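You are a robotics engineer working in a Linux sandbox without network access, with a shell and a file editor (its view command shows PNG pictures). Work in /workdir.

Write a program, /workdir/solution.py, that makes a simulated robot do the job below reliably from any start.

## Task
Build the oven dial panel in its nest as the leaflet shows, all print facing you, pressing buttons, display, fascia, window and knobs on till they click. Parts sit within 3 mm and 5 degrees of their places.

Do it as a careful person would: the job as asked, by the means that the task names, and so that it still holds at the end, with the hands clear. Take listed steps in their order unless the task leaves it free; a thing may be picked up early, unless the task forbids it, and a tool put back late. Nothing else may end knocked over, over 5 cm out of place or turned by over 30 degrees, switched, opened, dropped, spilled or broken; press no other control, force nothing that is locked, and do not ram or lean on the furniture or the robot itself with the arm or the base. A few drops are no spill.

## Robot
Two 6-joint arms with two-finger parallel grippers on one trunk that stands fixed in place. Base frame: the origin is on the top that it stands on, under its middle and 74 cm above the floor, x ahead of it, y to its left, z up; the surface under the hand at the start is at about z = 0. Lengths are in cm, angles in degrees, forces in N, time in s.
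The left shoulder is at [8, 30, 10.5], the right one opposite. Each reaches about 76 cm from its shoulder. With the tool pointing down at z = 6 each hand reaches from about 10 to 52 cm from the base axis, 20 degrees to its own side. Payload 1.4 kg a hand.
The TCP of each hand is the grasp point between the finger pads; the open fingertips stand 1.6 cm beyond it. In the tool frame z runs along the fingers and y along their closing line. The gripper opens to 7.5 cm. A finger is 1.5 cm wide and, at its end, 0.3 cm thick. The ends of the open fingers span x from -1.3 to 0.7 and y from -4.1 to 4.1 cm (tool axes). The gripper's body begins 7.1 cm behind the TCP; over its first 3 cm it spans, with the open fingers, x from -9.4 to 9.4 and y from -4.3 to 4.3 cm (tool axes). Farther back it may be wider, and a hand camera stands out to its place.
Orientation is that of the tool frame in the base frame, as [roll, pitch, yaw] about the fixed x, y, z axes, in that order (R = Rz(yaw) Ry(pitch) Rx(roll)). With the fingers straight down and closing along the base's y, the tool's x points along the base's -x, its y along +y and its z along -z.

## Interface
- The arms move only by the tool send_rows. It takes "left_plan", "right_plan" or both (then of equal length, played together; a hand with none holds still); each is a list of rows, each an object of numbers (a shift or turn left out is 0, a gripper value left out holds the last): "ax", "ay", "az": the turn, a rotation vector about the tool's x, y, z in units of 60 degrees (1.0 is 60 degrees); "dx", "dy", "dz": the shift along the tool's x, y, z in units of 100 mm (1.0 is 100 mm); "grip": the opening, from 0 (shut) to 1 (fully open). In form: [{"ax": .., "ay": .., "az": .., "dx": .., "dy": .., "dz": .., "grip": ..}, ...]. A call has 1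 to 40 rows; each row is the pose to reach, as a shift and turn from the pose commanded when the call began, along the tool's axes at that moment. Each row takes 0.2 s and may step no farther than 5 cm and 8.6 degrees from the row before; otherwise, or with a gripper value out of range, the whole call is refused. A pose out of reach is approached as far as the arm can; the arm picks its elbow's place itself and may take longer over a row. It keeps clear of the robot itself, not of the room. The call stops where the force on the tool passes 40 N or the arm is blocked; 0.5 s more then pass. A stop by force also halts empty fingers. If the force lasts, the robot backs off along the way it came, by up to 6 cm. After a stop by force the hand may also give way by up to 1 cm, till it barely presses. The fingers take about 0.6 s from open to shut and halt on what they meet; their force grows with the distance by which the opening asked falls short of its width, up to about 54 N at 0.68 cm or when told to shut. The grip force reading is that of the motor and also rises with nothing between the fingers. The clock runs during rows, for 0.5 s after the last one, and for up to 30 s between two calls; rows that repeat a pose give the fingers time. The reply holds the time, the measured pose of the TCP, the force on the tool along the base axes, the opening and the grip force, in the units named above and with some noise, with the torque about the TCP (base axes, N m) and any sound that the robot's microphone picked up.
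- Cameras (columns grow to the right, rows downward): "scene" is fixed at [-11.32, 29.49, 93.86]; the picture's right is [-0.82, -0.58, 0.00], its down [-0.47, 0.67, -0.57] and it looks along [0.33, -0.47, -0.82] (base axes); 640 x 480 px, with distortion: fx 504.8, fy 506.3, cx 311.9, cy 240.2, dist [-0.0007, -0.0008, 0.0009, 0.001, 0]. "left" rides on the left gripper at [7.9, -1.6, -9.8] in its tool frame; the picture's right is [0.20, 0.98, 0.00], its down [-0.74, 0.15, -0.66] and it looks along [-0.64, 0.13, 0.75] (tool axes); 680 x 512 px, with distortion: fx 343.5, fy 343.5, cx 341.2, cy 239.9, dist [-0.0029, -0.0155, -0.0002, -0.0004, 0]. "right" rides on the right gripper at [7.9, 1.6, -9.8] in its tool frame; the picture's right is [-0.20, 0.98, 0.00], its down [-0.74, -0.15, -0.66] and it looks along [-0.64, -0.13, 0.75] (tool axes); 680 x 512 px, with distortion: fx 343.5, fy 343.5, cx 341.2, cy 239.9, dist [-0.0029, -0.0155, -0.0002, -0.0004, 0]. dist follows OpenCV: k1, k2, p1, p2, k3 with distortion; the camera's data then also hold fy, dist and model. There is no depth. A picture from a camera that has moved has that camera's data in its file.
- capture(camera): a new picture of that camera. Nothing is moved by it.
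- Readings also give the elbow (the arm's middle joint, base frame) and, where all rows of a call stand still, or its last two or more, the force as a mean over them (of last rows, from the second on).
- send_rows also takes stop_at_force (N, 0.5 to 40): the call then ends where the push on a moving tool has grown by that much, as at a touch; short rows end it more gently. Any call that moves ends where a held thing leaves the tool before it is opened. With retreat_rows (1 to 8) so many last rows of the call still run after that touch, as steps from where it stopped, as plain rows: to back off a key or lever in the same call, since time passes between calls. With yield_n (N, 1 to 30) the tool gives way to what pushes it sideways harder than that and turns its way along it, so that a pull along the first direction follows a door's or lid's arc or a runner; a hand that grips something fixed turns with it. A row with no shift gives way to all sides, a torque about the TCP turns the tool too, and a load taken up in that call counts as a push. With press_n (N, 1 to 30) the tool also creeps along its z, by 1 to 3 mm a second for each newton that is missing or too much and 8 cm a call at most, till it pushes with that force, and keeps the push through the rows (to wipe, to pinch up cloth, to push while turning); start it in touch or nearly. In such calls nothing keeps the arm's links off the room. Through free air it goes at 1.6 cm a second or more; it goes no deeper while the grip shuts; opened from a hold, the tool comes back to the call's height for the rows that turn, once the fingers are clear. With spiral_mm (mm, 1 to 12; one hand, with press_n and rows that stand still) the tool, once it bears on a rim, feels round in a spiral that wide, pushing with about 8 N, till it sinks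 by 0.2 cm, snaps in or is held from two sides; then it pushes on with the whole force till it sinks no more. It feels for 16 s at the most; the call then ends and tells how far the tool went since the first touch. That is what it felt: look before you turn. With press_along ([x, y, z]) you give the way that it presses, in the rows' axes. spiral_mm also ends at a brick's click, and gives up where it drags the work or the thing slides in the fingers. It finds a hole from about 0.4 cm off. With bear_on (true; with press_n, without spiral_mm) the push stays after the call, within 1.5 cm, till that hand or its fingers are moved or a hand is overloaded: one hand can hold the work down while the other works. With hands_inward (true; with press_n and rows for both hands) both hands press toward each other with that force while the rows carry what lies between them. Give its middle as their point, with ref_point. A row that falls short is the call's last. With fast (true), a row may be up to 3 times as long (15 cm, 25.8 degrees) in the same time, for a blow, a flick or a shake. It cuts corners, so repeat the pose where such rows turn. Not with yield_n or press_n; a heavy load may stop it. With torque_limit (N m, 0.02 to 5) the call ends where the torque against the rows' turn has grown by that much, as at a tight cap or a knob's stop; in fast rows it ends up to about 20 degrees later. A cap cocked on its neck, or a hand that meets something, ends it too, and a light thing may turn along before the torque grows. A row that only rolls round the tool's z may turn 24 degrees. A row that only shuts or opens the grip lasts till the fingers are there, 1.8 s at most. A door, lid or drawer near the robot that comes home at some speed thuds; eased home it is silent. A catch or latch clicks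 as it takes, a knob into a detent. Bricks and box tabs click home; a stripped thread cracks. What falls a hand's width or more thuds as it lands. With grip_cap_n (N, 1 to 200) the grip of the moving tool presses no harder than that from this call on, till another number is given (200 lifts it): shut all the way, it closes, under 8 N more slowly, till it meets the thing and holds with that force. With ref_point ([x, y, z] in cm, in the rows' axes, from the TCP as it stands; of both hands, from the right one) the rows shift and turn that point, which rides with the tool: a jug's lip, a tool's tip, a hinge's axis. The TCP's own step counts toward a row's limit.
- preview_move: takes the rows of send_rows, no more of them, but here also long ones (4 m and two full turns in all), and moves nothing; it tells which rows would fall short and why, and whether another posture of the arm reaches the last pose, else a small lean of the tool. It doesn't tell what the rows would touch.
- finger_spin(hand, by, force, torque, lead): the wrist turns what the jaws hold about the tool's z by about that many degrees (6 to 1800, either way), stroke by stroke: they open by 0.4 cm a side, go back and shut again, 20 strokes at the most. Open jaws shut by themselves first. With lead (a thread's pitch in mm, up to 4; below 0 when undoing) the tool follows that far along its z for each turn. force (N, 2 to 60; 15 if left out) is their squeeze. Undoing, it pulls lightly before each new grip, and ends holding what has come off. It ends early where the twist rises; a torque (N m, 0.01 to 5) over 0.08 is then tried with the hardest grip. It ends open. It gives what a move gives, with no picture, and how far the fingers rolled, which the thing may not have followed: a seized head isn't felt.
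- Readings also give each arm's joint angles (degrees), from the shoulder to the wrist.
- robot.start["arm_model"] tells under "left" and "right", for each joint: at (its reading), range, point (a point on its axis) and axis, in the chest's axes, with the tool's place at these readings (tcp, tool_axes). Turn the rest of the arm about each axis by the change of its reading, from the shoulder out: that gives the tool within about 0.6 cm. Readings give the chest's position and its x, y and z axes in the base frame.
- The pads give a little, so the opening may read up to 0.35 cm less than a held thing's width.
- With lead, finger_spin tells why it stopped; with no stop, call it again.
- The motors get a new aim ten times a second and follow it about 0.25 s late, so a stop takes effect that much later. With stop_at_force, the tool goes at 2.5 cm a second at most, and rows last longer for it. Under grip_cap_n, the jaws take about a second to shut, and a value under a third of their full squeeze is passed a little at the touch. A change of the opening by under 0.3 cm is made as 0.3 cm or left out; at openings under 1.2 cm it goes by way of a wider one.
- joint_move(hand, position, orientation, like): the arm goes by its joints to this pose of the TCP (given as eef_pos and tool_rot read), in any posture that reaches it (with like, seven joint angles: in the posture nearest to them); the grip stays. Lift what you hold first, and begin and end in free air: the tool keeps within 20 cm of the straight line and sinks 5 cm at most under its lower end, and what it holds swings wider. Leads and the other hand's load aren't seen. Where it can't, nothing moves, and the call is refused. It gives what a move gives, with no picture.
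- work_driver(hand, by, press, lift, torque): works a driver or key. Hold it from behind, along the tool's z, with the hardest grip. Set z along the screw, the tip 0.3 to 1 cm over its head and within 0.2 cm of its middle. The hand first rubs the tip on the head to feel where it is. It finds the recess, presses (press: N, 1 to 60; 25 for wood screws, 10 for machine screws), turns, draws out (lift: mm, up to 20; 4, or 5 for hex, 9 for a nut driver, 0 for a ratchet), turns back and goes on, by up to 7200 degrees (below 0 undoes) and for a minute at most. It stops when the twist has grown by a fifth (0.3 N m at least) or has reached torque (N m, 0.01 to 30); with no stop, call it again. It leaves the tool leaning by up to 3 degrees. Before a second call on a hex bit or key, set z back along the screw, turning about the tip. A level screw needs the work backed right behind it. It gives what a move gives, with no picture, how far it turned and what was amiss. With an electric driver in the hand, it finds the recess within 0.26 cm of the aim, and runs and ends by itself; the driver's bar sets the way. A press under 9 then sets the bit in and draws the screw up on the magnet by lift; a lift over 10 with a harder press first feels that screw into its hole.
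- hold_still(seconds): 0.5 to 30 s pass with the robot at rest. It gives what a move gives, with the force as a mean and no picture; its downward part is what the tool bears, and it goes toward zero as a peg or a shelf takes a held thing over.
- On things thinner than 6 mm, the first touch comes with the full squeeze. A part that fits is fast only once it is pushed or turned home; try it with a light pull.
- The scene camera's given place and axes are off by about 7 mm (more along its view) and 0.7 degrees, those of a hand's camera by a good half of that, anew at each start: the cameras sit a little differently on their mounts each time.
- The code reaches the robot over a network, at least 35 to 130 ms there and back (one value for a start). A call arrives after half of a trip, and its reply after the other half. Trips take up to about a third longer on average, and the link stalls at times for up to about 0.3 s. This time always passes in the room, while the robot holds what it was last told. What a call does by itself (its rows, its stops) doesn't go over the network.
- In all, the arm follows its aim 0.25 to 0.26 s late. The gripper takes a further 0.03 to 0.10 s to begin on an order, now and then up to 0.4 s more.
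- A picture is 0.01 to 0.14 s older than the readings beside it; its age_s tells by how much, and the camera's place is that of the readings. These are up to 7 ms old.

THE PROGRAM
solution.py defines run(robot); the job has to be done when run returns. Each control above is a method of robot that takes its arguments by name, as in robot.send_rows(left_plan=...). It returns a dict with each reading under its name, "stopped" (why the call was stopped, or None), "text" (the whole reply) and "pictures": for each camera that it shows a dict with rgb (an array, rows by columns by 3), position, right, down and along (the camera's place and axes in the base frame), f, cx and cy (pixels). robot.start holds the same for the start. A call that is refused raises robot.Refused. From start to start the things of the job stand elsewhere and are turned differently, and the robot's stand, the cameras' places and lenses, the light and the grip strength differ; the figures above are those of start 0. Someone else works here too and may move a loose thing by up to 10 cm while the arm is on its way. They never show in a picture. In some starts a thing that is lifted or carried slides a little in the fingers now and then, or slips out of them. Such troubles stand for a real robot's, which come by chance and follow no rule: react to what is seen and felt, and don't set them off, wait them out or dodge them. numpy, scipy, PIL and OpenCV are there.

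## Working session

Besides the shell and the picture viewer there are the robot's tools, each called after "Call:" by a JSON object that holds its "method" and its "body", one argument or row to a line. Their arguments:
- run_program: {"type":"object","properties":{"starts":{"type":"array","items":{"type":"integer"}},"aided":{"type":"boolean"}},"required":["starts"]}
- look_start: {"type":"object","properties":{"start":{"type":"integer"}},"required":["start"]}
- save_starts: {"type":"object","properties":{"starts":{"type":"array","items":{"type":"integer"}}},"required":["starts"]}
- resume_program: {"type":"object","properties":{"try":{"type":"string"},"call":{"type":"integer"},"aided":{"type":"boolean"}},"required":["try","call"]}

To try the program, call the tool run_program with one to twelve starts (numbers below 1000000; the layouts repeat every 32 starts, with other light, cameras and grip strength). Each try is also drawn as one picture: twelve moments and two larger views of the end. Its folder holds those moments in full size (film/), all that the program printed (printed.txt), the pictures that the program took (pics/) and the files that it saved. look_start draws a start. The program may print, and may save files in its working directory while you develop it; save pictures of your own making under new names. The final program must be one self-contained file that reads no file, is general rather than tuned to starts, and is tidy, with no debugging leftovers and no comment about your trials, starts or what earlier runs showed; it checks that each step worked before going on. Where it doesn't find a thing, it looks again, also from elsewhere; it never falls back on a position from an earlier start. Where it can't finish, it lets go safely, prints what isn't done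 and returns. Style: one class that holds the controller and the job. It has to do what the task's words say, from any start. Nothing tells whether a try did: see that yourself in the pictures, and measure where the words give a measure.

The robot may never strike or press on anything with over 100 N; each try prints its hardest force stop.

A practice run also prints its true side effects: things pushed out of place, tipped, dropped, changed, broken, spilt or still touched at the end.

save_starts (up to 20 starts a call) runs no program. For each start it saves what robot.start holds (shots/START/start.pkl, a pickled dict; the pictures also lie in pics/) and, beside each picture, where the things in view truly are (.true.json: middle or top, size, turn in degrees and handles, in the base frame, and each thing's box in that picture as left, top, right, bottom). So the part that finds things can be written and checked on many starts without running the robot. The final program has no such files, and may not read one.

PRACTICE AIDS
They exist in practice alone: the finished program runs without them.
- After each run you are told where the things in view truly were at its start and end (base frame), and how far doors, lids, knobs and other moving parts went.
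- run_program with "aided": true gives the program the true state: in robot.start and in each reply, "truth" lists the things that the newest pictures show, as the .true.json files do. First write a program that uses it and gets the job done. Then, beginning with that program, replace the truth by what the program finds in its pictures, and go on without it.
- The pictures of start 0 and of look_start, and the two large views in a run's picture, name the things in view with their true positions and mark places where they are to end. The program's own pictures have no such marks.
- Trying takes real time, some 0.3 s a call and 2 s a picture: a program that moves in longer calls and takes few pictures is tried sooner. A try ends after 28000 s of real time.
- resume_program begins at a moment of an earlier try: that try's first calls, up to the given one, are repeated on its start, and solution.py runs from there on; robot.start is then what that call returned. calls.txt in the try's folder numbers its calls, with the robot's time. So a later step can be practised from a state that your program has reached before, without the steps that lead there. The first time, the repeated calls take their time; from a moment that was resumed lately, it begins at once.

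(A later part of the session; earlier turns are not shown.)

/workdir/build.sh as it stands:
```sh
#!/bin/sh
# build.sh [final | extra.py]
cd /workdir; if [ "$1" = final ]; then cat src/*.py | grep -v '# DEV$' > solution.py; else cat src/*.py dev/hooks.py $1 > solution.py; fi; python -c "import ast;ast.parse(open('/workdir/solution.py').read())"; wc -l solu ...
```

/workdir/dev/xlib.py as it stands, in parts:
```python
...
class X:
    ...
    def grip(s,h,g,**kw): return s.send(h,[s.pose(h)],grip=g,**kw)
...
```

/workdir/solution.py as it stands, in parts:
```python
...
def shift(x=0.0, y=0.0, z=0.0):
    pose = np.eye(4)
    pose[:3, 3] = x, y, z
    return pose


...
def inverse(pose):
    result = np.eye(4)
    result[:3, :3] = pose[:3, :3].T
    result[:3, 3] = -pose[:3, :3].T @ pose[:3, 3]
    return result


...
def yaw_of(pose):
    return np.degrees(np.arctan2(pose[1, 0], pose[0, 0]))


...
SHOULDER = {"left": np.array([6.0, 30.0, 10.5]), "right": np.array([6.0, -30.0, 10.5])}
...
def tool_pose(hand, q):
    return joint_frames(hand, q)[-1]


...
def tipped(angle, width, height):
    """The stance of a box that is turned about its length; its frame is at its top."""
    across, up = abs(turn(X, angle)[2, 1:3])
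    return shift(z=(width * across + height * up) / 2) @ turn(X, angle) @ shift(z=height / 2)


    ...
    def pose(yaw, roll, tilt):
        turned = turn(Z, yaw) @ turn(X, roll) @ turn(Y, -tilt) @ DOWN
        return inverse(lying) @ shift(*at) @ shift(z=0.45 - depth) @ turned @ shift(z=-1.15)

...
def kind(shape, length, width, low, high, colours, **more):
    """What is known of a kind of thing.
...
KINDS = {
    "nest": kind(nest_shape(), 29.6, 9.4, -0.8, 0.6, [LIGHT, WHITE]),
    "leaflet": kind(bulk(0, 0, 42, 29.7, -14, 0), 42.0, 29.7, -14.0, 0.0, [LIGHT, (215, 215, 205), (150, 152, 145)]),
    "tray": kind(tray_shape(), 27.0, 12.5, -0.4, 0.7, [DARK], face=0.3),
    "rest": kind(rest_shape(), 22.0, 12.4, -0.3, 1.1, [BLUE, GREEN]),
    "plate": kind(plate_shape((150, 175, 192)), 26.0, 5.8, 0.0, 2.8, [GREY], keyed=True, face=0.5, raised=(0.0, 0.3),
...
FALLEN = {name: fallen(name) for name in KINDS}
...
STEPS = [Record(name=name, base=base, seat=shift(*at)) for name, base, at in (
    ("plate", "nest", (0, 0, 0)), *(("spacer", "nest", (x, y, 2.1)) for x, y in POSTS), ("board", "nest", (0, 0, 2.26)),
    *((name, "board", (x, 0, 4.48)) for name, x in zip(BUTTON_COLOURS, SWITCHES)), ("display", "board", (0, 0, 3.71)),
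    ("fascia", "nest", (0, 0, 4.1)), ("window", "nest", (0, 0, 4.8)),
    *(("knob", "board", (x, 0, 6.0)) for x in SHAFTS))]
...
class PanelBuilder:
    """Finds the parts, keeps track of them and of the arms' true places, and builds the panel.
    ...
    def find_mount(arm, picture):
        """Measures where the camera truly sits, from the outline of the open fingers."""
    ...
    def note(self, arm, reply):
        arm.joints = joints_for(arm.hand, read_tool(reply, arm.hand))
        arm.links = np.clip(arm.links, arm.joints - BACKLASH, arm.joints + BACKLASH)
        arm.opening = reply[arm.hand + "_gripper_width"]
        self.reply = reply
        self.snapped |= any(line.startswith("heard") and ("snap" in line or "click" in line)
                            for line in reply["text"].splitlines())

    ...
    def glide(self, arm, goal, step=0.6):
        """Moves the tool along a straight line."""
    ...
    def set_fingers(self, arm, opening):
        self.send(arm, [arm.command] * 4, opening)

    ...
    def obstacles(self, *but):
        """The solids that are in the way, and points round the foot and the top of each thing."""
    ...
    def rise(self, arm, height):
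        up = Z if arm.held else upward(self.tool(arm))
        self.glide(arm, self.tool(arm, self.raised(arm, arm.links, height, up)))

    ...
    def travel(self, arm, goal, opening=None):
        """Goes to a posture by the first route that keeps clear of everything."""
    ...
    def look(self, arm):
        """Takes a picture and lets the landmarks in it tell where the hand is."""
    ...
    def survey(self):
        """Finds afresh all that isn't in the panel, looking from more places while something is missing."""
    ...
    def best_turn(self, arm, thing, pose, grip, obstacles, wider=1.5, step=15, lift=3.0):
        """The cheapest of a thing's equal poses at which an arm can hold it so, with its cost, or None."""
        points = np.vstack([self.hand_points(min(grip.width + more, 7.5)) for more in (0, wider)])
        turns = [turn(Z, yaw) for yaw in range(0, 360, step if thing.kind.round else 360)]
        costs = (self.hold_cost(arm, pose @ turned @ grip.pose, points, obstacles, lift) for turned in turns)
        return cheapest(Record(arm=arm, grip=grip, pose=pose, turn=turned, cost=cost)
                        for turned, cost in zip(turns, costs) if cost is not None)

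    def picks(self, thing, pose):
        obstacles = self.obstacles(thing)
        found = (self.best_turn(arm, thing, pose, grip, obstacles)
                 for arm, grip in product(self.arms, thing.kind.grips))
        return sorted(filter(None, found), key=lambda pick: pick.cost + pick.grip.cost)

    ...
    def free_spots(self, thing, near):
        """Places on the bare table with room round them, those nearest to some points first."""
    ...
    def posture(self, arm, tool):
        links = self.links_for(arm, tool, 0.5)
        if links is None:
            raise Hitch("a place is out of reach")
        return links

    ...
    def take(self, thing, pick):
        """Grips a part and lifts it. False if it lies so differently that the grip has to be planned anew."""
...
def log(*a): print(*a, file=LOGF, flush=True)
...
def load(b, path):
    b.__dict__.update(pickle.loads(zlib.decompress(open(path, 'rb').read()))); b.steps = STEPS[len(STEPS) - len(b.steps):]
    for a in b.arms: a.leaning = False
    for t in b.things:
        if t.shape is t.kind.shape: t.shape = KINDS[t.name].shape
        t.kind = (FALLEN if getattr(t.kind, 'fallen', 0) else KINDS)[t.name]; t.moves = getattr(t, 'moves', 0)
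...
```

View /workdir/runs/025_start85/film.png

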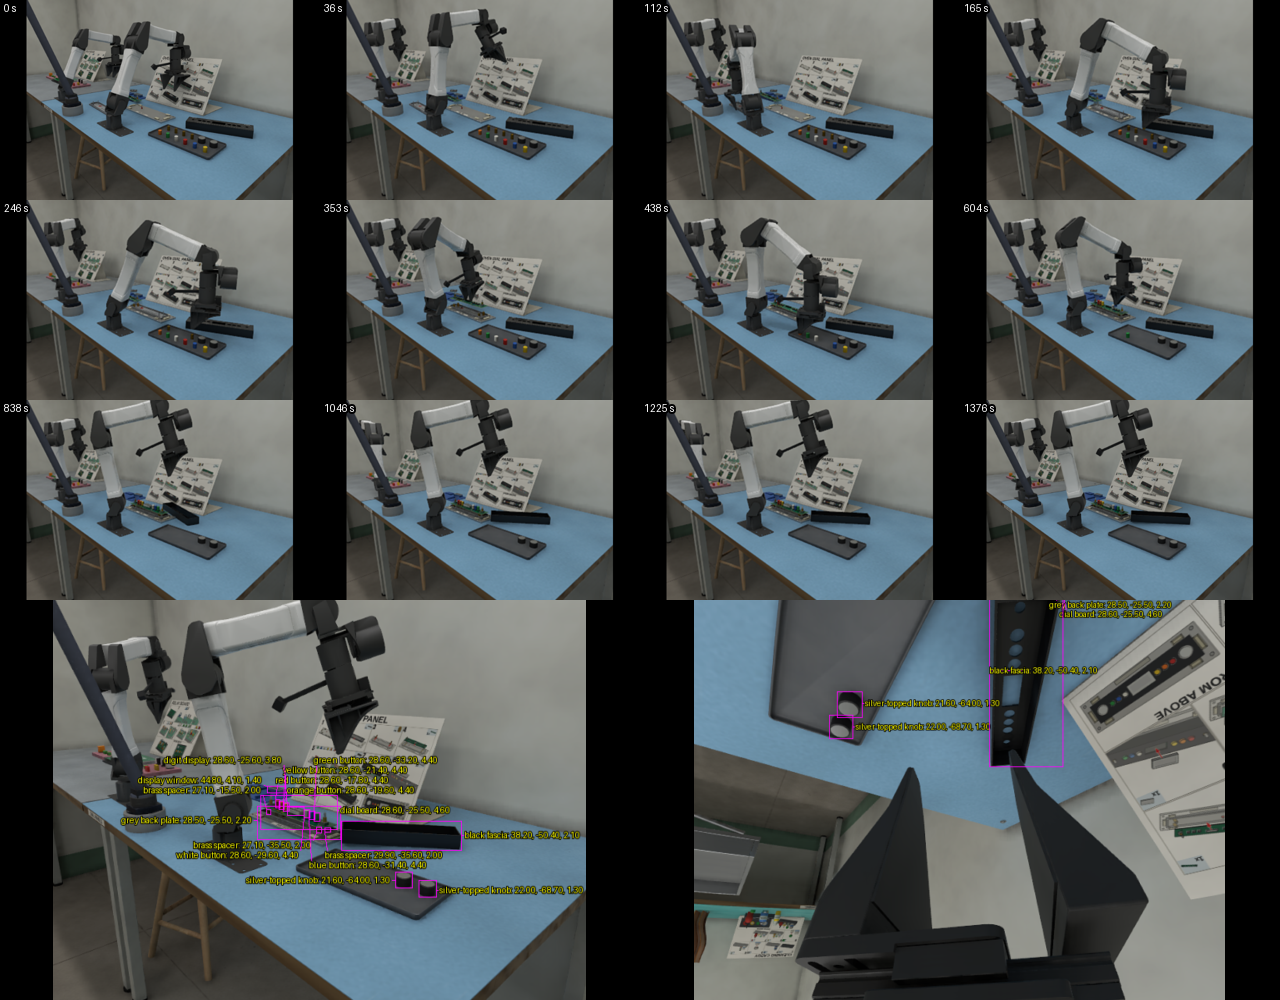

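```bash
cd /workdir; cat > /tmp/x_tip.py <<'E'

_b = PanelBuilder.build
def stop_seat(self, arm, step, turned): log('READY TO SEAT', arm.held.name, 'kind fallen', arm.held.kind.fallen); self.look(arm); raise RuntimeError('ready')
PanelBuilder.seat = stop_seat
def build(self):
    r = self.robot.r.start
    for arm in self.arms: self.find_mount(arm, r["pictures"][arm.hand])
    self.survey(); t = self.named['fascia']
    for _ in range(4):
        try:
            pick = next(p for p in self.picks(t, t.pose) if not p.grip.skew)
            if self.take(t, pick): break
        except Hitch as h:
            log('  h', h); t.kind = KINDS['fascia']; self.survey()
    arm = pick.arm; obstacles = self.obstacles(t); place = None
    for ground in islice(self.free_spots(t, [SHOULDER[arm.hand] + 28 * X]), 3000):
        for ang in (76, -76):
            place = place or self.best_turn(arm, t, ground @ shift(z=2.0) @ tipped(ang, 5.8, 3.3), pick.grip, obstacles, 1.7)
        if place: break
    tool = place.pose @ inverse(t.grasp)
    log('TIP at', place.pose[:3, 3], yaw_of(place.pose), 'q', self.posture(arm, tool).round())
    self.travel(arm, self.posture(arm, shift(z=3) @ tool)); self.glide(arm, tool)
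    arm.held = None; self.set_fingers(arm, 7.5); self.glide(arm, tool @ shift(z=-4.0)); self.rise(arm, 5)
    t.kind = FALLEN['fascia']; t.pose = None; t.last = place.pose[:3, 3] * [1, 1, 0]
    self.steps = STEPS[13:]; self.find_mount = lambda *a: 1
    _b(self)
PanelBuilder.build = build
E
./build.sh /tmp/x_tip.py; python - <<'E'
exec(open('/workdir/solution.py').read())
print(STEPS[13].name)
E
```

```text
1982 solution.py
fascia
```

Call:
{"method": "run_program", "body": {
  "starts": [2,7,11,21]
}}

```text
start 2: the program ran to its end; ended at 256 s after 79 calls; force stops 0; side effects: none; picture: runs/032_start2/film.png
truly, at the start (base frame, cm): grey back plate middle [16.6, 50.6, 1.4], turned 136.0 degrees; dial board middle [43.0, 68.0, 1.9], turned 169.0 degrees; brass spacer middle [22.8, 1.0, 1.3], turned -69.0 degrees; brass spacer middle [24.1, -2.5, 1.3], turned -69.0 degrees; brass spacer middle [25.5, -6.1, 1.3], turned -69.0 degrees; brass spacer middle [26.8, -9.6, 1.3], turned -69.0 degrees; red button middle [22.2, -12.0, 1.3], turned -69.0 degrees; orange button middle [17.9, -0.8, 1.3], turned -69.0 degrees; yellow button middle [25.1, -19.5, 1.3], turned -69.0 degrees; white button middle [20.8, -8.3, 1.3], turned -69.0 degrees; blue button middle [23.6, -15.8, 1.3], turned -69.0 degrees; green button middle [19.3, -4.6, 1.3], turned -69.0 degrees; silver-topped knob middle [28.3, -13.4, 1.3], turned -69.0 degrees; silver-topped knob middle [30.0, -17.8, 1.3], turned -69.0 degrees; black fascia middle [50.9, -15.4, 1.7], turned -66.0 degrees; display window middle [40.0, 50.2, 1.4], turned -91.0 degrees
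truly, at the end (base frame, cm): grey back plate middle [16.6, 50.6, 1.4], turned 136.0 degrees; dial board middle [43.0, 68.0, 1.9], turned 169.0 degrees; brass spacer middle [22.8, 1.0, 1.3], turned -69.0 degrees; brass spacer middle [24.1, -2.5, 1.3], turned -69.0 degrees; brass spacer middle [25.5, -6.1, 1.3], turned -69.0 degrees; brass spacer middle [26.8, -9.6, 1.3], turned -69.0 degrees; red button middle [22.2, -12.0, 1.3], turned -69.0 degrees; orange button middle [17.9, -0.8, 1.3], turned -69.0 degrees; yellow button middle [25.1, -19.5, 1.3], turned -69.0 degrees; white button middle [20.8, -8.3, 1.3], turned -69.0 degrees; blue button middle [23.6, -15.8, 1.3], turned -69.0 degrees; green button middle [19.3, -4.6, 1.3], turned -69.0 degrees; silver-topped knob middle [28.3, -13.4, 1.3], turned -69.0 degrees; silver-topped knob middle [30.0, -17.8, 1.3], turned -69.0 degrees; black fascia middle [46.6, -21.1, 1.7], turned 90.0 degrees; display window middle [40.0, 50.2, 1.4], turned -91.0 degrees
FAILED Hitch('a straight move is out of reach') 17 left

start 7: the program ran to its end; ended at 116 s after 37 calls; force stops 0; side effects: none; picture: runs/032_start7/film.png
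truly, at the start (base frame, cm): grey back plate middle [18.2, 45.6, 1.4], turned -77.0 degrees; dial board middle [21.8, 15.7, 2.3], turned 133.0 degrees; brass spacer middle [25.0, -10.4, 1.3], turned -90.0 degrees; brass spacer middle [25.0, -14.2, 1.3], turned -90.0 degrees; brass spacer middle [24.9, -18.0, 1.3], turned -90.0 degrees; brass spacer middle [24.9, -21.8, 1.3], turned -90.0 degrees; red button middle [19.7, -22.4, 1.3], turned -90.0 degrees; orange button middle [19.8, -10.4, 1.3], turned -90.0 degrees; yellow button middle [19.7, -30.4, 1.3], turned -90.0 degrees; white button middle [19.7, -18.4, 1.3], turned -90.0 degrees; blue button middle [19.7, -26.4, 1.3], turned -90.0 degrees; green button middle [19.8, -14.4, 1.3], turned -90.0 degrees; silver-topped knob middle [24.9, -25.9, 1.3], turned -90.0 degrees; silver-topped knob middle [24.9, -30.6, 1.3], turned -90.0 degrees; digit display middle [30.9, 31.6, 0.8], turned 85.0 degrees; black fascia middle [47.7, -26.0, 1.7], turned -69.0 degrees
truly, at the end (base frame, cm): grey back plate middle [18.2, 45.6, 1.4], turned -77.0 degrees; dial board middle [21.8, 15.7, 2.3], turned 133.0 degrees; brass spacer middle [25.0, -10.4, 1.3], turned -90.0 degrees; brass spacer middle [25.0, -14.2, 1.3], turned -90.0 degrees; brass spacer middle [24.9, -18.0, 1.3], turned -90.0 degrees; brass spacer middle [24.9, -21.8, 1.3], turned -90.0 degrees; red button middle [19.7, -22.4, 1.3], turned -90.0 degrees; orange button middle [19.8, -10.4, 1.3], turned -90.0 degrees; yellow button middle [19.7, -30.4, 1.3], turned -90.0 degrees; white button middle [19.7, -18.4, 1.3], turned -90.0 degrees; blue button middle [19.7, -26.4, 1.3], turned -90.0 degrees; green button middle [19.8, -14.4, 1.3], turned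 -90.0 degrees; silver-topped knob middle [24.9, -25.9, 1.3], turned -90.0 degrees; silver-topped knob middle [24.9, -30.6, 1.3], turned -90.0 degrees; digit display middle [30.9, 31.6, 0.8], turned 85.0 degrees; black fascia middle [47.2, -25.9, 1.7], turned -71.0 degrees
FAILED Hitch('the fascia slipped out of the fingers') 17 left

start 11: the program ran to its end; ended at 397 s after 126 calls; force stops 0; side effects: none; picture: runs/032_start11/film.png
truly, at the start (base frame, cm): grey back plate middle [14.5, 57.1, 1.4], turned 79.0 degrees; dial board middle [27.4, 36.4, 3.1], turned -177.0 degrees; brass spacer middle [26.9, 1.4, 1.3], turned -119.0 degrees; brass spacer middle [25.0, -1.9, 1.3], turned -119.0 degrees; brass spacer middle [23.2, -5.2, 1.3], turned -119.0 degrees; brass spacer middle [21.3, -8.5, 1.3], turned -119.0 degrees; red button middle [16.5, -6.5, 1.3], turned -119.0 degrees; orange button middle [22.3, 3.9, 1.3], turned -119.0 degrees; yellow button middle [12.6, -13.5, 1.3], turned -119.0 degrees; white button middle [18.4, -3.0, 1.3], turned -119.0 degrees; blue button middle [14.5, -10.0, 1.3], turned -119.0 degrees; green button middle [20.4, 0.5, 1.3], turned -119.0 degrees; silver-topped knob middle [19.3, -12.1, 1.3], turned -119.0 degrees; silver-topped knob middle [17.0, -16.2, 1.3], turned -119.0 degrees; digit display middle [39.5, 60.7, 0.8], turned 90.0 degrees; black fascia middle [47.7, -9.6, 1.7], turned 3.0 degrees
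truly, at the end (base frame, cm): grey back plate middle [14.5, 57.1, 1.4], turned 79.0 degrees; dial board middle [27.4, 36.4, 3.1], turned -177.0 degrees; brass spacer middle [26.9, 1.4, 1.3], turned -119.0 degrees; brass spacer middle [25.0, -1.9, 1.3], turned -119.0 degrees; brass spacer middle [23.2, -5.2, 1.3], turned -119.0 degrees; brass spacer middle [21.3, -8.5, 1.3], turned -119.0 degrees; red button middle [16.5, -6.5, 1.3], turned -119.0 degrees; orange button middle [22.3, 3.9, 1.3], turned -119.0 degrees; yellow button middle [12.6, -13.5, 1.3], turned -119.0 degrees; white button middle [18.4, -3.0, 1.3], turned -119.0 degrees; blue button middle [14.5, -10.0, 1.3], turned -119.0 degrees; green button middle [20.4, 0.5, 1.3], turned -119.0 degrees; silver-topped knob middle [19.3, -12.1, 1.3], turned -119.0 degrees; silver-topped knob middle [17.0, -16.2, 1.3], turned -119.0 degrees; digit display middle [39.5, 60.7, 0.8], turned 90.0 degrees; black fascia middle [37.2, -22.4, 1.7], turned 60.0 degrees
FAILED StopIteration() 4 left

start 21: the program ran to its end; ended at 500 s after 142 calls; force stops 0; side effects: kd fascia is still touched; picture: runs/032_start21/film.png
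truly, at the start (base frame, cm): grey back plate middle [14.7, -4.4, 1.4], turned -94.0 degrees; dial board middle [37.2, 4.1, 3.1], turned -96.0 degrees; brass spacer middle [20.3, -48.6, 1.3], turned -85.0 degrees; brass spacer middle [20.6, -52.4, 1.3], turned -85.0 degrees; brass spacer middle [20.9, -56.2, 1.3], turned -85.0 degrees; brass spacer middle [21.2, -60.0, 1.3], turned -85.0 degrees; red button middle [16.1, -61.0, 1.3], turned -85.0 degrees; orange button middle [15.1, -49.0, 1.3], turned -85.0 degrees; yellow button middle [16.8, -69.0, 1.3], turned -85.0 degrees; white button middle [15.7, -57.0, 1.3], turned -85.0 degrees; blue button middle [16.4, -65.0, 1.3], turned -85.0 degrees; green button middle [15.4, -53.0, 1.3], turned -85.0 degrees; silver-topped knob middle [21.6, -64.0, 1.3], turned -85.0 degrees; silver-topped knob middle [22.0, -68.7, 1.3], turned -85.0 degrees; digit display middle [51.0, 17.7, 0.6], turned -54.0 degrees; black fascia middle [35.7, -61.9, 1.7], turned 115.0 degrees
truly, at the end (base frame, cm): grey back plate middle [14.7, -4.4, 1.4], turned -94.0 degrees; dial board middle [37.2, 4.1, 3.1], turned -96.0 degrees; brass spacer middle [20.3, -48.6, 1.3], turned -85.0 degrees; brass spacer middle [20.6, -52.4, 1.3], turned -85.0 degrees; brass spacer middle [20.9, -56.2, 1.3], turned -85.0 degrees; brass spacer middle [21.2, -60.0, 1.3], turned -85.0 degrees; red button middle [16.1, -61.0, 1.3], turned -85.0 degrees; orange button middle [15.1, -49.0, 1.3], turned -85.0 degrees; yellow button middle [16.8, -69.0, 1.3], turned -85.0 degrees; white button middle [15.7, -57.0, 1.3], turned -85.0 degrees; blue button middle [16.4, -65.0, 1.3], turned -85.0 degrees; green button middle [15.4, -53.0, 1.3], turned -85.0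 degrees; silver-topped knob middle [21.3, -64.0, 1.3], turned -85.0 degrees; silver-topped knob middle [21.6, -68.8, 1.3], turned -85.0 degrees; digit display middle [51.0, 17.7, 0.6], turned -54.0 degrees; black fascia middle [40.6, -58.4, 6.5], turned 90.0 degrees
FAILED RuntimeError('ready') 4 left
```

```bash
cd /workdir; for s in 2 7 11 21; do echo == $s; grep -v "stage\|settle\| nest s\|mount" runs/032_start$s/log.txt | cut -c1-210 | grep -v "^  nest\|^  leaflet" | head -48; done
```

```text
== 2
SURVEY call 0 shot 0
  take fascia [ 50.9  -15.43   3.3 ] right tilt 0 w 5.8  cost 0.2 q [23. 48. 57. 74. -0. 92.] call 66
      #26 accept fascia s0.82 n387 [ 51.1  -15.42   3.3 ] yaw -66.4 lean 0.0 
      #27 fascia s0.81 n376 True moved [ 0.02 -0.05 -0.08 -0.15  0.   -0.08]
    taken: w 5.75 off [ 0.01 -0.    0.07  0.    0.09  0.  ]
TIP at [ 41.96 -20.59   5.61] 90.0 q [ 14.  15. 168. -78. -14. -92.]
Traceback (most recent call last):
  File "solution.py", line 1951, in run
    try: b.build()
         ~~~~~~~^^
  File "solution.py", line 1978, in build
    arm.held = None; self.set_fingers(arm, 7.5); self.glide(arm, tool @ shift(z=-4.0)); self.rise(arm, 5)
                                                 ~~~~~~~~~~^^^^^^^^^^^^^^^^^^^^^^^^^^^
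  File "solution.py", line 1202, in glide
    raise Hitch("a straight move is out of reach")
<run_path>.Hitch: a straight move is out of reach

END calls 79 real 378 cpu 88
== 7
SURVEY call 0 shot 0
  take fascia [ 47.86 -25.99   3.3 ] right tilt 0 w 5.8  cost 0.2 q [ -1.  40.  72.  68.   1. -70.] call 28
      #12 accept fascia s0.79 n369 [ 47.66 -25.79   3.3 ] yaw -69.2 lean 0.0 
      #13 fascia s0.77 n362 True moved [-0.05 -0.07 -0.02 -0.52  0.07 -0.  ]
    taken: w 5.75 off [0.01 0.   0.12 0.   0.01 0.  ]
TIP at [ 36.26 -29.65   5.61] 59.99999999999999 q [ 31.  14. 161. -56. -57.  65.]
      TEXT ['stopped in row 6 (right hand): the held thing left the tool; the commanded pose is now the measured one'] call 37
Traceback (most recent call last):
  File "solution.py", line 1951, in run
    try: b.build()
         ~~~~~~~^^
  File "solution.py", line 1977, in build
    self.travel(arm, self.posture(arm, shift(z=3) @ tool)); self.glide(arm, tool)
    ~~~~~~~~~~~^^^^^^^^^^^^^^^^^^^^^^^^^^^^^^^^^^^^^^^^^^^
  File "solution.py", line 1859, in g
    r = f(*a, **k) if static else f(self, *a, **k)
                                  ~^^^^^^^^^^^^^^^
  File "solution.py", line 1357, in travel
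    self.send(arm, best[1] + [goal], opening)
    ~~~~~~~~~^^^^^^^^^^^^^^^^^^^^^^^^^^^^^^^^
  File "solution.py", line 1859, in g
    r = f(*a, **k) if static else f(self, *a, **k)
                                  ~^^^^^^^^^^^^^^^
  File "solution.py", line 1153, in send
    raise self.mishap(thing, "the %s slipped out of the fingers")
<run_path>.Hitch: the fascia slipped out of the fingers

END calls 37 real 236 cpu 81
== 11
SURVEY call 0 shot 0
  take fascia [47.87 -9.62  3.3 ] right tilt 15 w 5.8  cost 0.2 q [ 25.  43.  66.  59.  -5. -23.] call 26
  h the fascia isn't where it was
SURVEY call 28 shot 12
  take fascia [ 44.11 -13.3    3.3 ] right tilt 0 w 5.8  cost 0.0 q [ 21.  47.  60.  75.   1. -19.] call 57
      #23 accept fascia s0.81 n379 [ 44.29 -13.08   3.3 ] yaw 3.3 lean 0.0 
      #24 fascia s0.82 n383 True moved [-0.12 -0.05 -0.01 -0.03  0.33 -0.03]
    taken: w 5.76 off [ 0.01  0.    0.09  0.   -0.33  0.  ]
TIP at [ 33.35 -19.41   5.61] 59.99999999999999 q [ 52.  15. 142.  -2. -73.  28.]
SURVEY call 70 shot 25
STEP fascia [0.  0.  4.1] call 126 clock 397.2 real 669 cpu 246
Traceback (most recent call last):
  File "solution.py", line 1951, in run
    try: b.build()
         ~~~~~~~^^
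  File "solution.py", line 1981, in build
    _b(self)
    ~~^^^^^^
  File "solution.py", line 1831, in build
    self.advance()
    ~~~~~~~~~~~~^^
  File "solution.py", line 1859, in g
    r = f(*a, **k) if static else f(self, *a, **k)
                                  ~^^^^^^^^^^^^^^^
  File "solution.py", line 1788, in advance
    way = self.plan(step, parts)
  File "solution.py", line 1578, in plan
    ways = [self.detour(thing) for thing in self.on_nest()]
            ~~~~~~~~~~~^^^^^^^
  File "solution.py", line 1546, in detour
    seatings = self.seatings(thing, next(step for step in self.steps if step.name == thing.name))
                                    ~~~~^^^^^^^^^^^^^^^^^^^^^^^^^^^^^^^^^^^^^^^^^^^^^^^^^^^^^^^^
StopIteration

END calls 126 real 669 cpu 246
== 21
SURVEY call 0 shot 0
  take fascia [ 35.05 -62.41   3.29] right tilt 0 w 5.8  cost 0.2 q [-49.  52.  51.  77.   1. -15.] call 60
      #26 accept fascia s0.75 n340 [ 35.53 -62.02   3.3 ] yaw 114.8 lean 0.0 
      #27 fascia s0.78 n366 True moved [ 0.05 -0.04  0.01  0.05 -0.23  0.07]
    taken: w 5.75 off [ 0.05 -0.    0.11  0.    0.    0.  ]
TIP at [ 35.94 -58.7    5.61] 90.0 q [-66.  29. 128. -34.  63. -60.]
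SURVEY call 74 shot 28
STEP fascia [0.  0.  4.1] call 134 clock 454.0 real 710 cpu 253
  take fascia [ 40.79 -58.58   3.3 ] right tilt 15 w 5.8  cost 0.3 q [-39.  39.  72.  60. -11. -50.] call 134
      #53 accept fascia s0.73 n338 [ 40.46 -58.62   3.3 ] yaw 89.4 lean 0.3 FALLEN
      #54 fascia s0.71 n339 True moved [ 0.01 -0.02  0.02 -0.09 -0.02  0.01]
    taken: w 5.75 off [ 0.03 -0.    0.07  0.    0.21 -0.  ]
READY TO SEAT fascia kind fallen False
      #55 held fascia s0.65 n281 | s0.65 n282 vs taken [ 0.03 -0.01 -0.02  0.14 -0.03  0.03] w 5.75
  File "solution.py", line 1951, in run
    try: b.build()
         ~~~~~~~^^
  File "solution.py", line 1981, in build
    _b(self)
    ~~^^^^^^
  File "solution.py", line 1831, in build
    self.advance()
    ~~~~~~~~~~~~^^
  File "solution.py", line 1859, in g
    r = f(*a, **k) if static else f(self, *a, **k)
                                  ~^^^^^^^^^^^^^^^
  File "solution.py", line 1798, in advance
    self.seat(way.pick.arm, step, way.place.turn)
    ~~~~~~~~~^^^^^^^^^^^^^^^^^^^^^^^^^^^^^^^^^^^^
  File "solution.py", line 1958, in stop_seat
    def stop_seat(self, arm, step, turned): log('READY TO SEAT', arm.held.name, 'kind fallen', arm.held.kind.fallen); self.look(arm); raise RuntimeError('ready')
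                                                                                                                                      ^^^^^^^^^^^^^^^^^^^^^^^^^^^
RuntimeError: ready

END calls 142 real 752 cpu 257
```

```bash
cd /workdir; sed -n 484,491p runs/025_start85/calls.txt; cat > /tmp/x_85.py <<'E'

import glob
RESUME = sorted(glob.glob('/workdir/runs/020_start85/state4[0-3]*.pkl'))[-1]; STOP_AFTER = 14
_b = PanelBuilder.build
def build(self):
    del self.survey; r = self.robot.r.start; self.refuted = []
    for arm in self.arms:
        self.note(arm, r); arm.links = arm.command = arm.joints; arm.aim = tool_pose(arm.hand, arm.joints); arm.adrift = True; arm.parked = True; arm.grip = 0; arm.barred = []
    t = self.named['fascia']; t.kind = FALLEN['fascia']; t.pose = None; t.last = np.array([30., -30, 0])
    _b(self)
PanelBuilder.build = build
E
./build.sh /tmp/x_85.py; python - <<'E'
exec(open('/workdir/solution.py').read())
b=PanelBuilder.__new__(PanelBuilder); load(b,RESUME); print(RESUME, sorted(vars(b)), sorted(vars(b.arms[0])), sorted(vars(b.things[5])))
E
```

```text
484 868.4 s send_rows
485 873.8 s send_rows
486 874.0 s capture
487 876.2 s send_rows
488 876.3 s capture
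489 878.6 s send_rows
490 878.7 s capture
491 881.0 s send_rows
1966 solution.py
/workdir/runs/020_start85/state431.pkl ['arms', 'board', 'calls', 'doubt', 'named', 'nest', 'refuted', 'reply', 'snapped', 'sought', 'spare', 'steps', 'surveying', 'things', 'unheard'] ['adrift', 'aim', 'barred', 'command', 'drift', 'errors', 'gains', 'given_mount', 'grip', 'hand', 'held', 'joints', 'leaning', 'links', 'mount', 'opening', 'parked', 'seen_at', 'slack', 'slot', 'surprise'] ['best', 'kind', 'last', 'moves', 'name', 'pose', 'result', 'seat', 'shape', 'slid', 'slot', 'stance']
```

```bash
cd /workdir; sed -n 496,501p runs/025_start85/calls.txt
```

```text
496 885.9 s capture
497 893.0 s send_rows
498 906.0 s send_rows
499 906.2 s capture
500 917.8 s send_rows
501 918.0 s capture
```

Call:
{"method": "resume_program", "body": {
  "try": "025_start85",
  "call": 499
}}

```text
start 85: the program ran to its end; ended at 1621 s after 291 calls; force stops 0; side effects: none; picture: runs/033_start85/film.png
truly, at the start (base frame, cm): grey back plate middle [14.7, -4.4, 1.4], turned -94.0 degrees; dial board middle [37.2, 4.1, 3.1], turned -96.0 degrees; brass spacer middle [20.3, -48.6, 1.3], turned -85.0 degrees; brass spacer middle [20.6, -52.4, 1.3], turned -85.0 degrees; brass spacer middle [20.9, -56.2, 1.3], turned -85.0 degrees; brass spacer middle [21.2, -60.0, 1.3], turned -85.0 degrees; red button middle [16.1, -61.0, 1.3], turned -85.0 degrees; orange button middle [15.1, -49.0, 1.3], turned -85.0 degrees; yellow button middle [16.8, -69.0, 1.3], turned -85.0 degrees; white button middle [15.7, -57.0, 1.3], turned -85.0 degrees; blue button middle [16.4, -65.0, 1.3], turned -85.0 degrees; green button middle [15.4, -53.0, 1.3], turned -85.0 degrees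; silver-topped knob middle [21.6, -64.0, 1.3], turned -85.0 degrees; silver-topped knob middle [22.0, -68.7, 1.3], turned -85.0 degrees; digit display middle [51.0, 17.7, 0.6], turned -54.0 degrees; black fascia middle [35.7, -61.9, 1.7], turned 115.0 degrees
truly, at the end (base frame, cm): grey back plate middle [28.5, -25.5, 2.2], turned -90.0 degrees; dial board middle [28.5, -25.4, 4.6], turned -90.0 degrees; red button middle [28.5, -17.7, 4.4], turned -9.0 degrees; orange button middle [28.5, -19.5, 4.4], turned 64.0 degrees; yellow button middle [28.5, -21.3, 4.4], turned -100.0 degrees; white button middle [28.5, -29.5, 4.4], turned -9.0 degrees; blue button middle [28.5, -31.3, 4.4], turned -98.0 degrees; green button middle [28.5, -33.1, 4.4], turned -101.0 degrees; silver-topped knob middle [21.6, -64.0, 1.3], turned -85.0 degrees; silver-topped knob middle [22.0, -68.7, 1.3], turned -85.0 degrees; digit display middle [28.5, -25.5, 3.8], turned -89.0 degrees; black fascia middle [28.5, -25.5, 3.3], turned -90.0 degrees; display window middle [44.8, 4.1, 1.4], turned -88.0 degrees; leaflet middle [53.9, -25.8, 13.3], turned -87.0 degrees; pink parts rack middle [30.0, 67.5, 0.8], turned -90.0 degrees; panel parts tray middle [18.5, -58.8, 0.6], turned -85.0 degrees
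FAILED RuntimeError('stop') 3 left
replan fascia; replan fascia; H:the fingers missed the fascia; replan fascia; H:the fascia slipped out of the fingers
```

```bash
cd /workdir; grep -v "stage\|settle\| nest s\| board s\|mount" runs/033_start85/log.txt | cut -c1-230 | head -90
```

```text
      TEXT ['taken'] call 431
      TEXT ['taken'] call 431
SURVEY call 431 shot 0
    resync [-0.05  0.01  0.53  0.05  0.16  0.27]
    resync [-0.2  -0.53  0.62 -0.26  0.2   0.58]
  leaflet 51.9,-25.7,-87 c141 s0; tray 18.4,-59.0,-85 c80 s79; rest 40.7,8.4,-88 c86 s91; fascia 37.3,-38.9,-109 c2054 s84; window 44.7,4.1,-88 c85 s89; knob 21.3,-64.1,-0 c64 s70; knob 21.4,-68.6,-0 c63 s69
STEP fascia [0.  0.  4.1] call 483 clock 1010.8 real 202 cpu 98
  take fascia [ 37.35 -38.93  -0.01] right tilt 0 w 0.2 ONTO cost 0.2 q [ -7.  12. 113.  56.   1.  79.] call 483
      #22 accept fascia s0.82 n171 [ 37.27 -38.7   -0.01] yaw -109.0 lean 179.4 FALLEN
      #23 fascia s0.79 n162 True moved [-0.02  0.    0.1  -1.58 -0.04 -0.04]
    taken: w 0.21 off [ 0.01  0.   -0.1  -0.    0.31  0.  ]
  set down at [ 41.88 -57.58   2.88] 120 lean 97 q [-63.  59.  64.  73.  84.  16.]
      #24 held fascia s0.80 n149 | s0.79 n149 vs taken [-0.04  0.05  0.07 -1.72 -0.21 -0.15] w 0.21
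    lower: left -0.07 [-0.07  0.15 -0.07] [0.1  0.38 0.  ] F [0.3, 2.2, 0.6]
    eased [32.04 13.26 -2.08] F [1.0, -1.1, 0.8]
      #25 accept fascia s0.81 n156 [ 41.41 -57.72   2.87] yaw 120.2 lean 91.1 FALLEN
STEP fascia [0.  0.  4.1] call 501 clock 1077.3 real 275 cpu 106
  take fascia [ 41.41 -57.72   2.87] right tilt 0 w 3.3 ONTO cost 0.1 q [-39.  41.  64.  77.  -0. -20.] call 501
      #26 accept fascia s0.65 n106 [ 41.21 -54.38   3.49] yaw 122.7 lean 96.9 FALLEN
    REPLAN
STEP fascia [0.  0.  4.1] call 503 clock 1087.5 real 290 cpu 110
  take fascia [ 41.21 -54.38   3.49] right tilt 0 w 3.3 ONTO cost 0.1 q [-33.  33.  76.  71.  -7. -24.] call 503
      #27 accept fascia s0.71 n152 [ 40.17 -51.27   2.9 ] yaw 122.1 lean 90.1 FALLEN
    REPLAN
STEP fascia [0.  0.  4.1] call 505 clock 1094.5 real 301 cpu 115
  take fascia [ 40.17 -51.27   2.9 ] right tilt 0 w 3.3 ONTO cost 0.1 q [-36.  40.  66.  75.   1. -21.] call 505
      #28 accept fascia s0.67 n132 [ 40.49 -51.98   2.9 ] yaw 122.2 lean 90.2 FALLEN
      #29 fascia s0.71 n124 True moved [-0.   -0.09 -0.01  0.09 -0.08  0.34]
HITCH the fingers missed the fascia call 513 shot 30 in build>advance>take
SURVEY call 513 shot 30
  leaflet 51.9,-25.7,-87 c141 s0; tray 18.3,-58.6,-85 c79 s81; rest 40.8,8.5,-88 c86 s91; fascia 42.1,-56.3,-58 c1747 s90; window 44.8,4.2,-88 c86 s89; knob 21.4,-64.1,-0 c65 s69; knob 22.0,-68.7,-0 c74 s81
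STEP fascia [0.  0.  4.1] call 568 clock 1230.0 real 544 cpu 218
  take fascia [ 42.08 -56.31  -0.  ] right tilt 0 w 0.2 ONTO cost 0.0 q [-39.  39.  73.  69.   1. -18.] call 568
      #53 accept fascia s0.85 n193 [ 41.68 -55.91  -0.  ] yaw -58.2 lean 179.2 FALLEN
      #54 fascia s0.82 n183 True moved [ 0.12  0.08  0.05 -0.03 -0.13  0.04]
    taken: w 0.17 off [-0.06  0.    0.07 -0.   -0.25 -0.  ]
  set down at [ 40.48 -57.03   2.88] 0 lean 97 q [-13.  31. 132. -44. -74.  63.]
      #55 held fascia s0.80 n185 | s0.81 n186 vs taken [-0.02  0.02 -0.01 -0.13 -0.06 -0.08] w 0.17
    lower: left -0.08 [-0.07  0.02 -0.08] [ 0.07  0.12 -0.2 ] F [-1.6, 0.3, 0.5]
    eased [31.65 11.85 -2.08] F [-0.1, -0.9, -0.4]
      #56 accept fascia s0.79 n195 [ 40.41 -56.78   2.92] yaw -0.8 lean 89.2 FALLEN
STEP fascia [0.  0.  4.1] call 589 clock 1303.5 real 622 cpu 227
  take fascia [ 40.41 -56.78   2.92] right tilt 0 w 3.3 ONTO cost 0.1 q [-36.  35.  73.  72.   0.  36.] call 589
      #57 accept fascia s0.98 n233 [ 40.45 -56.73   2.9 ] yaw -0.1 lean 89.9 FALLEN
      #58 fascia s0.98 n232 True moved [-0.04  0.01 -0.01 -0.   -0.01 -0.18]
    taken: w 3.23 off [ 0.01  0.04  0.   -0.   -0.    0.15]
  set down at [ 40.48 -56.09   4.22] 0 lean 25 q [-13.  25. 120.  10. -61.  29.]
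      #59 held fascia s0.98 n89 | s0.98 n89 vs taken [-0.03 -0.   -0.   -0.07 -0.08 -0.2 ] w 3.23
    lower: left -0.03 [-0.16  0.07 -0.03] [-0.15  0.31 -0.15] F [-3.3, -0.5, 1.2]
    eased [30.66 11.78 -0.7 ] F [-1.8, -0.5, 0.0]
      #60 accept fascia s0.52 n102 [ 41.63 -54.86   3.78] yaw 177.5 lean 17.0 FALLEN
STEP fascia [0.  0.  4.1] call 612 clock 1353.5 real 688 cpu 235
  take fascia [ 41.63 -54.86   3.78] right tilt 15 w 5.8  cost 0.4 q [-40.  47.  60.  73.  23.  36.] call 612
      #61 accept fascia s0.83 n356 [ 40.53 -54.     3.3 ] yaw 179.4 lean 0.2 FALLEN
    REPLAN
STEP fascia [0.  0.  4.1] call 615 clock 1369.6 real 704 cpu 238
  take fascia [ 40.53 -54.     3.3 ] right tilt 0 w 5.8  cost 0.1 q [-32.  46.  61.  73.   1.  32.] call 615
      #62 accept fascia s0.85 n395 [ 40.46 -53.97   3.3 ] yaw 179.3 lean 0.4 FALLEN
      #63 fascia s0.81 n380 True moved [-0.01  0.04  0.01  0.08  0.02 -0.02]
      TEXT ['stopped in row 10 (right hand): the held thing left the tool; the commanded pose is now the measured one'] call 631
HITCH the fascia slipped out of the fingers call 631 shot 64 in build>advance>take>rise>glide>steer>send
SURVEY call 631 shot 64
    resync [-0.21  0.94 -0.33 -0.16 -0.06  0.23]
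    resync [ 0.33  0.48 -0.6   0.41 -0.56  0.17]
  leaflet 51.9,-25.7,-87 c141 s0; tray 18.6,-58.7,-85 c79 s74; rest 40.8,8.4,-88 c88 s92; fascia 40.7,-53.6,180 c1673 s76; window 44.8,4.1,-88 c83 s92; knob 21.4,-64.0,-0 c65 s70; knob 22.0,-68.6,-0 c73 s82
STEP fascia [0.  0.  4.1] call 688 clock 1515.5 real 954 cpu 343
  take fascia [ 40.66 -53.62   3.3 ] right tilt 0 w 5.8  cost 0.1 q [-31.  46.  62.  73.   1.  32.] call 688
      #87 accept fascia s0.84 n397 [ 40.53 -53.56   3.3 ] yaw 179.4 lean 0.4 FALLEN
      #88 fascia s0.81 n381 True moved [-0.01 -0.04 -0.01 -0.04 -0.02 -0.02]
    taken: w 5.75 off [-0.04  0.   -0.04 -0.   -0.12  0.  ]
  seat fascia q [ 21.  -2. 126.  58.   1.  70.] call 698
      #89 held fascia s0.76 n324 | s0.76 n324 vs taken [-0.01 -0.   -0.01  0.04 -0.02  0.22] w 5.75
      #90 held fascia s0.72 n305 | s0.72 n305 vs taken [ 0.01 -0.   -0.   -0.16 -0.02  0.23] w 5.75
      #91 held fascia s0.72 n304 | s0.72 n304 vs taken [ 0.01 -0.    0.   -0.16 -0.03  0.22] w 5.75
    lower: left 0.52 [0.08 0.07 0.52] [ 0.28 -0.21 -0.05] F [-0.6, -0.8, 8.8]
    rub 6 [-0.13  0.12  0.01 -0.61  0.12 -0.34] F [-0.2, -0.9, 5.6]
    push 8 [-0.15  0.13 -0.02 -0.51  0.22 -0.28] F [-1.0, 0.0, 10.0]
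    push 15 [-0.15  0.11 -0.07 -0.61  0.22 -0.3 ] F [-0.3, -0.3, 14.7]
      TEXT ['heard: snap'] call 717
    push 22 [-0.16  0.05 -0.29 -0.92  0.21 -0.3 ] F [-2.2, -0.1, 21.7]
    eased [-0.14  0.14 -0.04] F [0.9, 0.5, -1.2]
      #92 at seat fascia s0.70 n329
    height seen -0.03
    SEATED fascia [-0.04 -0.07 -0.03 -0.03  0.06  0.06]
Traceback (most recent call last):
  File "solution.py", line 1951, in run
    try: b.build()
         ~~~~~~~^^
  File "solution.py", line 1965, in build
    _b(self)
```

View /workdir/runs/033_start85/film.png

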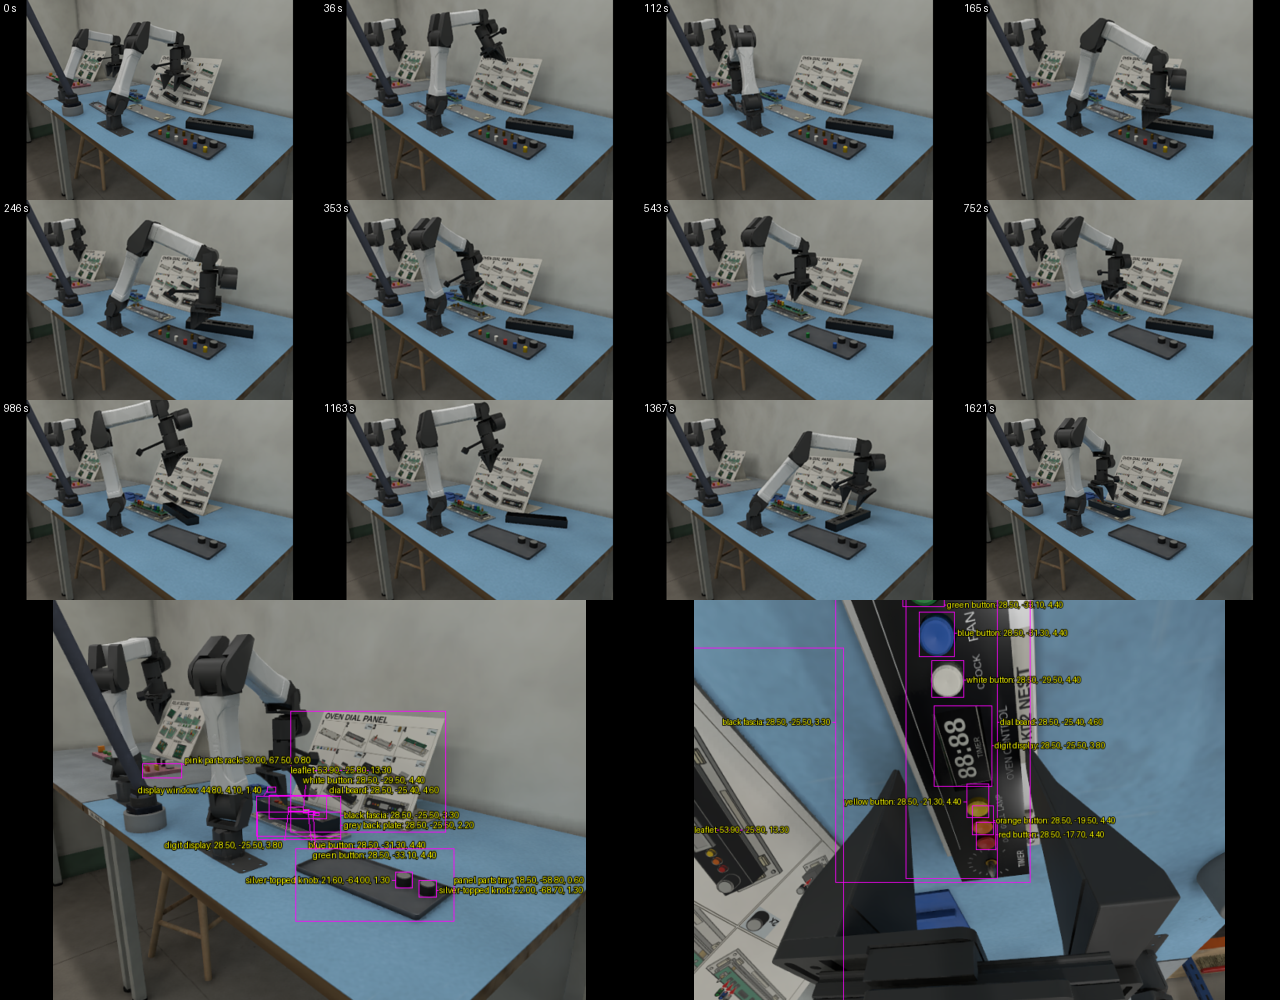

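```bash
cd /workdir/dev; export OMP_NUM_THREADS=1 OPENBLAS_NUM_THREADS=1; python rv.py 033_start85 "24:raw;25:raw;26:raw;56:raw" 0.75; python - <<'E'
import pickle, numpy as np
exec(open('/workdir/solution.py').read().split('# ---------------------------------------------------------------- DEV HOOKS')[0])
np.set_printoptions(precision=1, suppress=True, linewidth=200)
C=pickle.load(open('/workdir/runs/033_start85/ctl.pkl','rb'))
for i,c in enumerate(C):
    if c[7]=='fascia' and not C[i+1][7]:
        for d in C[i-1:i+5]:
            T=tool_pose(d[0],d[5]); print(d[1],d[6],d[5],T[:3,3],'z',T[:3,2].round(2),d[7])
        print()
E
```

```text
ease 4 [-62.3  57.9  65.3  70.7  81.8  14.1] [ 39.7 -59.1   6.7] z [ 0.9  0.5 -0.1] fascia
ease 2 [-62.3  57.9  65.3  70.8  81.8  14.2] [ 39.7 -59.1   6.7] z [ 0.9  0.5 -0.1] fascia
set_fingers 4 [-62.3  57.9  65.3  70.7  81.8  14.1] [ 39.7 -59.1   6.7] z [ 0.9  0.5 -0.1] None
glide 2 [-62.3  57.9  65.3  70.7  81.8  14.1] [ 39.7 -59.1   6.7] z [ 0.9  0.5 -0.1] None
travel 29 [-39.6  39.9  57.5  84.    0.2 -19.5] [ 37.3 -53.9   9.6] z [-0.  0. -1.] None
travel 10 [-33.   33.3  69.3  77.5  -6.8 -24.1] [ 37.5 -50.7   9. ] z [-0.1 -0.1 -1. ] None

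ease 4 [-13.   30.4 131.7 -42.1 -74.3  62.4] [ 35.9 -54.4   5.9] z [ 0.  -1.  -0.1] fascia
ease 2 [-13.   30.4 131.7 -42.1 -74.3  62.4] [ 35.9 -54.4   5.9] z [ 0.  -1.  -0.1] fascia
set_fingers 4 [-13.   30.4 131.7 -42.2 -74.2  62.4] [ 35.9 -54.4   5.9] z [ 0.  -1.  -0.1] None
glide 14 [ -4.8  26.3 127.6  -8.  -80.3  36.7] [ 35.7 -49.4   6.5] z [ 0.  -1.  -0.1] None
travel 50 [-36.2  35.1  65.8  79.5   0.1  36. ] [ 35.7 -54.9   9.4] z [-0.  0. -1.] None
glide 4 [-36.5  35.7  68.4  76.6   0.5  36.7] [ 35.7 -55.1   7.8] z [-0.  0. -1.] None

ease 4 [-12.8  24.7 120.6  10.5 -61.3  29. ] [ 35.6 -52.7   3.9] z [-0.  -0.9 -0.4] fascia
ease 2 [-12.8  24.7 120.6  10.5 -61.3  29. ] [ 35.6 -52.7   3.9] z [-0.  -0.9 -0.4] fascia
set_fingers 4 [-12.8  24.7 120.6  10.6 -61.3  29. ] [ 35.6 -52.7   3.9] z [-0.  -0.9 -0.4] None
glide 11 [ -5.7  22.7 115.9  31.3 -63.8  13.3] [ 35.5 -48.4   6.1] z [-0.  -0.9 -0.4] None
travel 48 [-40.   45.9  51.7  80.7  22.5  35.6] [ 41.6 -54.7   7.7] z [ 0.3  0.3 -0.9] None
travel 7 [-32.1  46.3  53.8  80.6   1.2  32.2] [ 40.8 -54.1   6.3] z [ 0.  0. -1.] None

ease 4 [ 20.6  -2.2 124.9  58.9   1.3  69.7] [ 28.5 -25.6   4.6] z [-0.  0. -1.] fascia
ease 2 [ 20.6  -2.2 124.9  59.    1.3  69.7] [ 28.5 -25.6   4.6] z [-0.  0. -1.] fascia
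set_fingers 4 [ 20.7  -2.3 124.9  58.9   1.2  69.8] [ 28.5 -25.5   4.6] z [-0.  0. -1.] None
glide 7 [ 20.6  -4.  119.5  65.8   1.2  69.7] [ 28.6 -25.5   7.6] z [-0.  0. -1.] None
```

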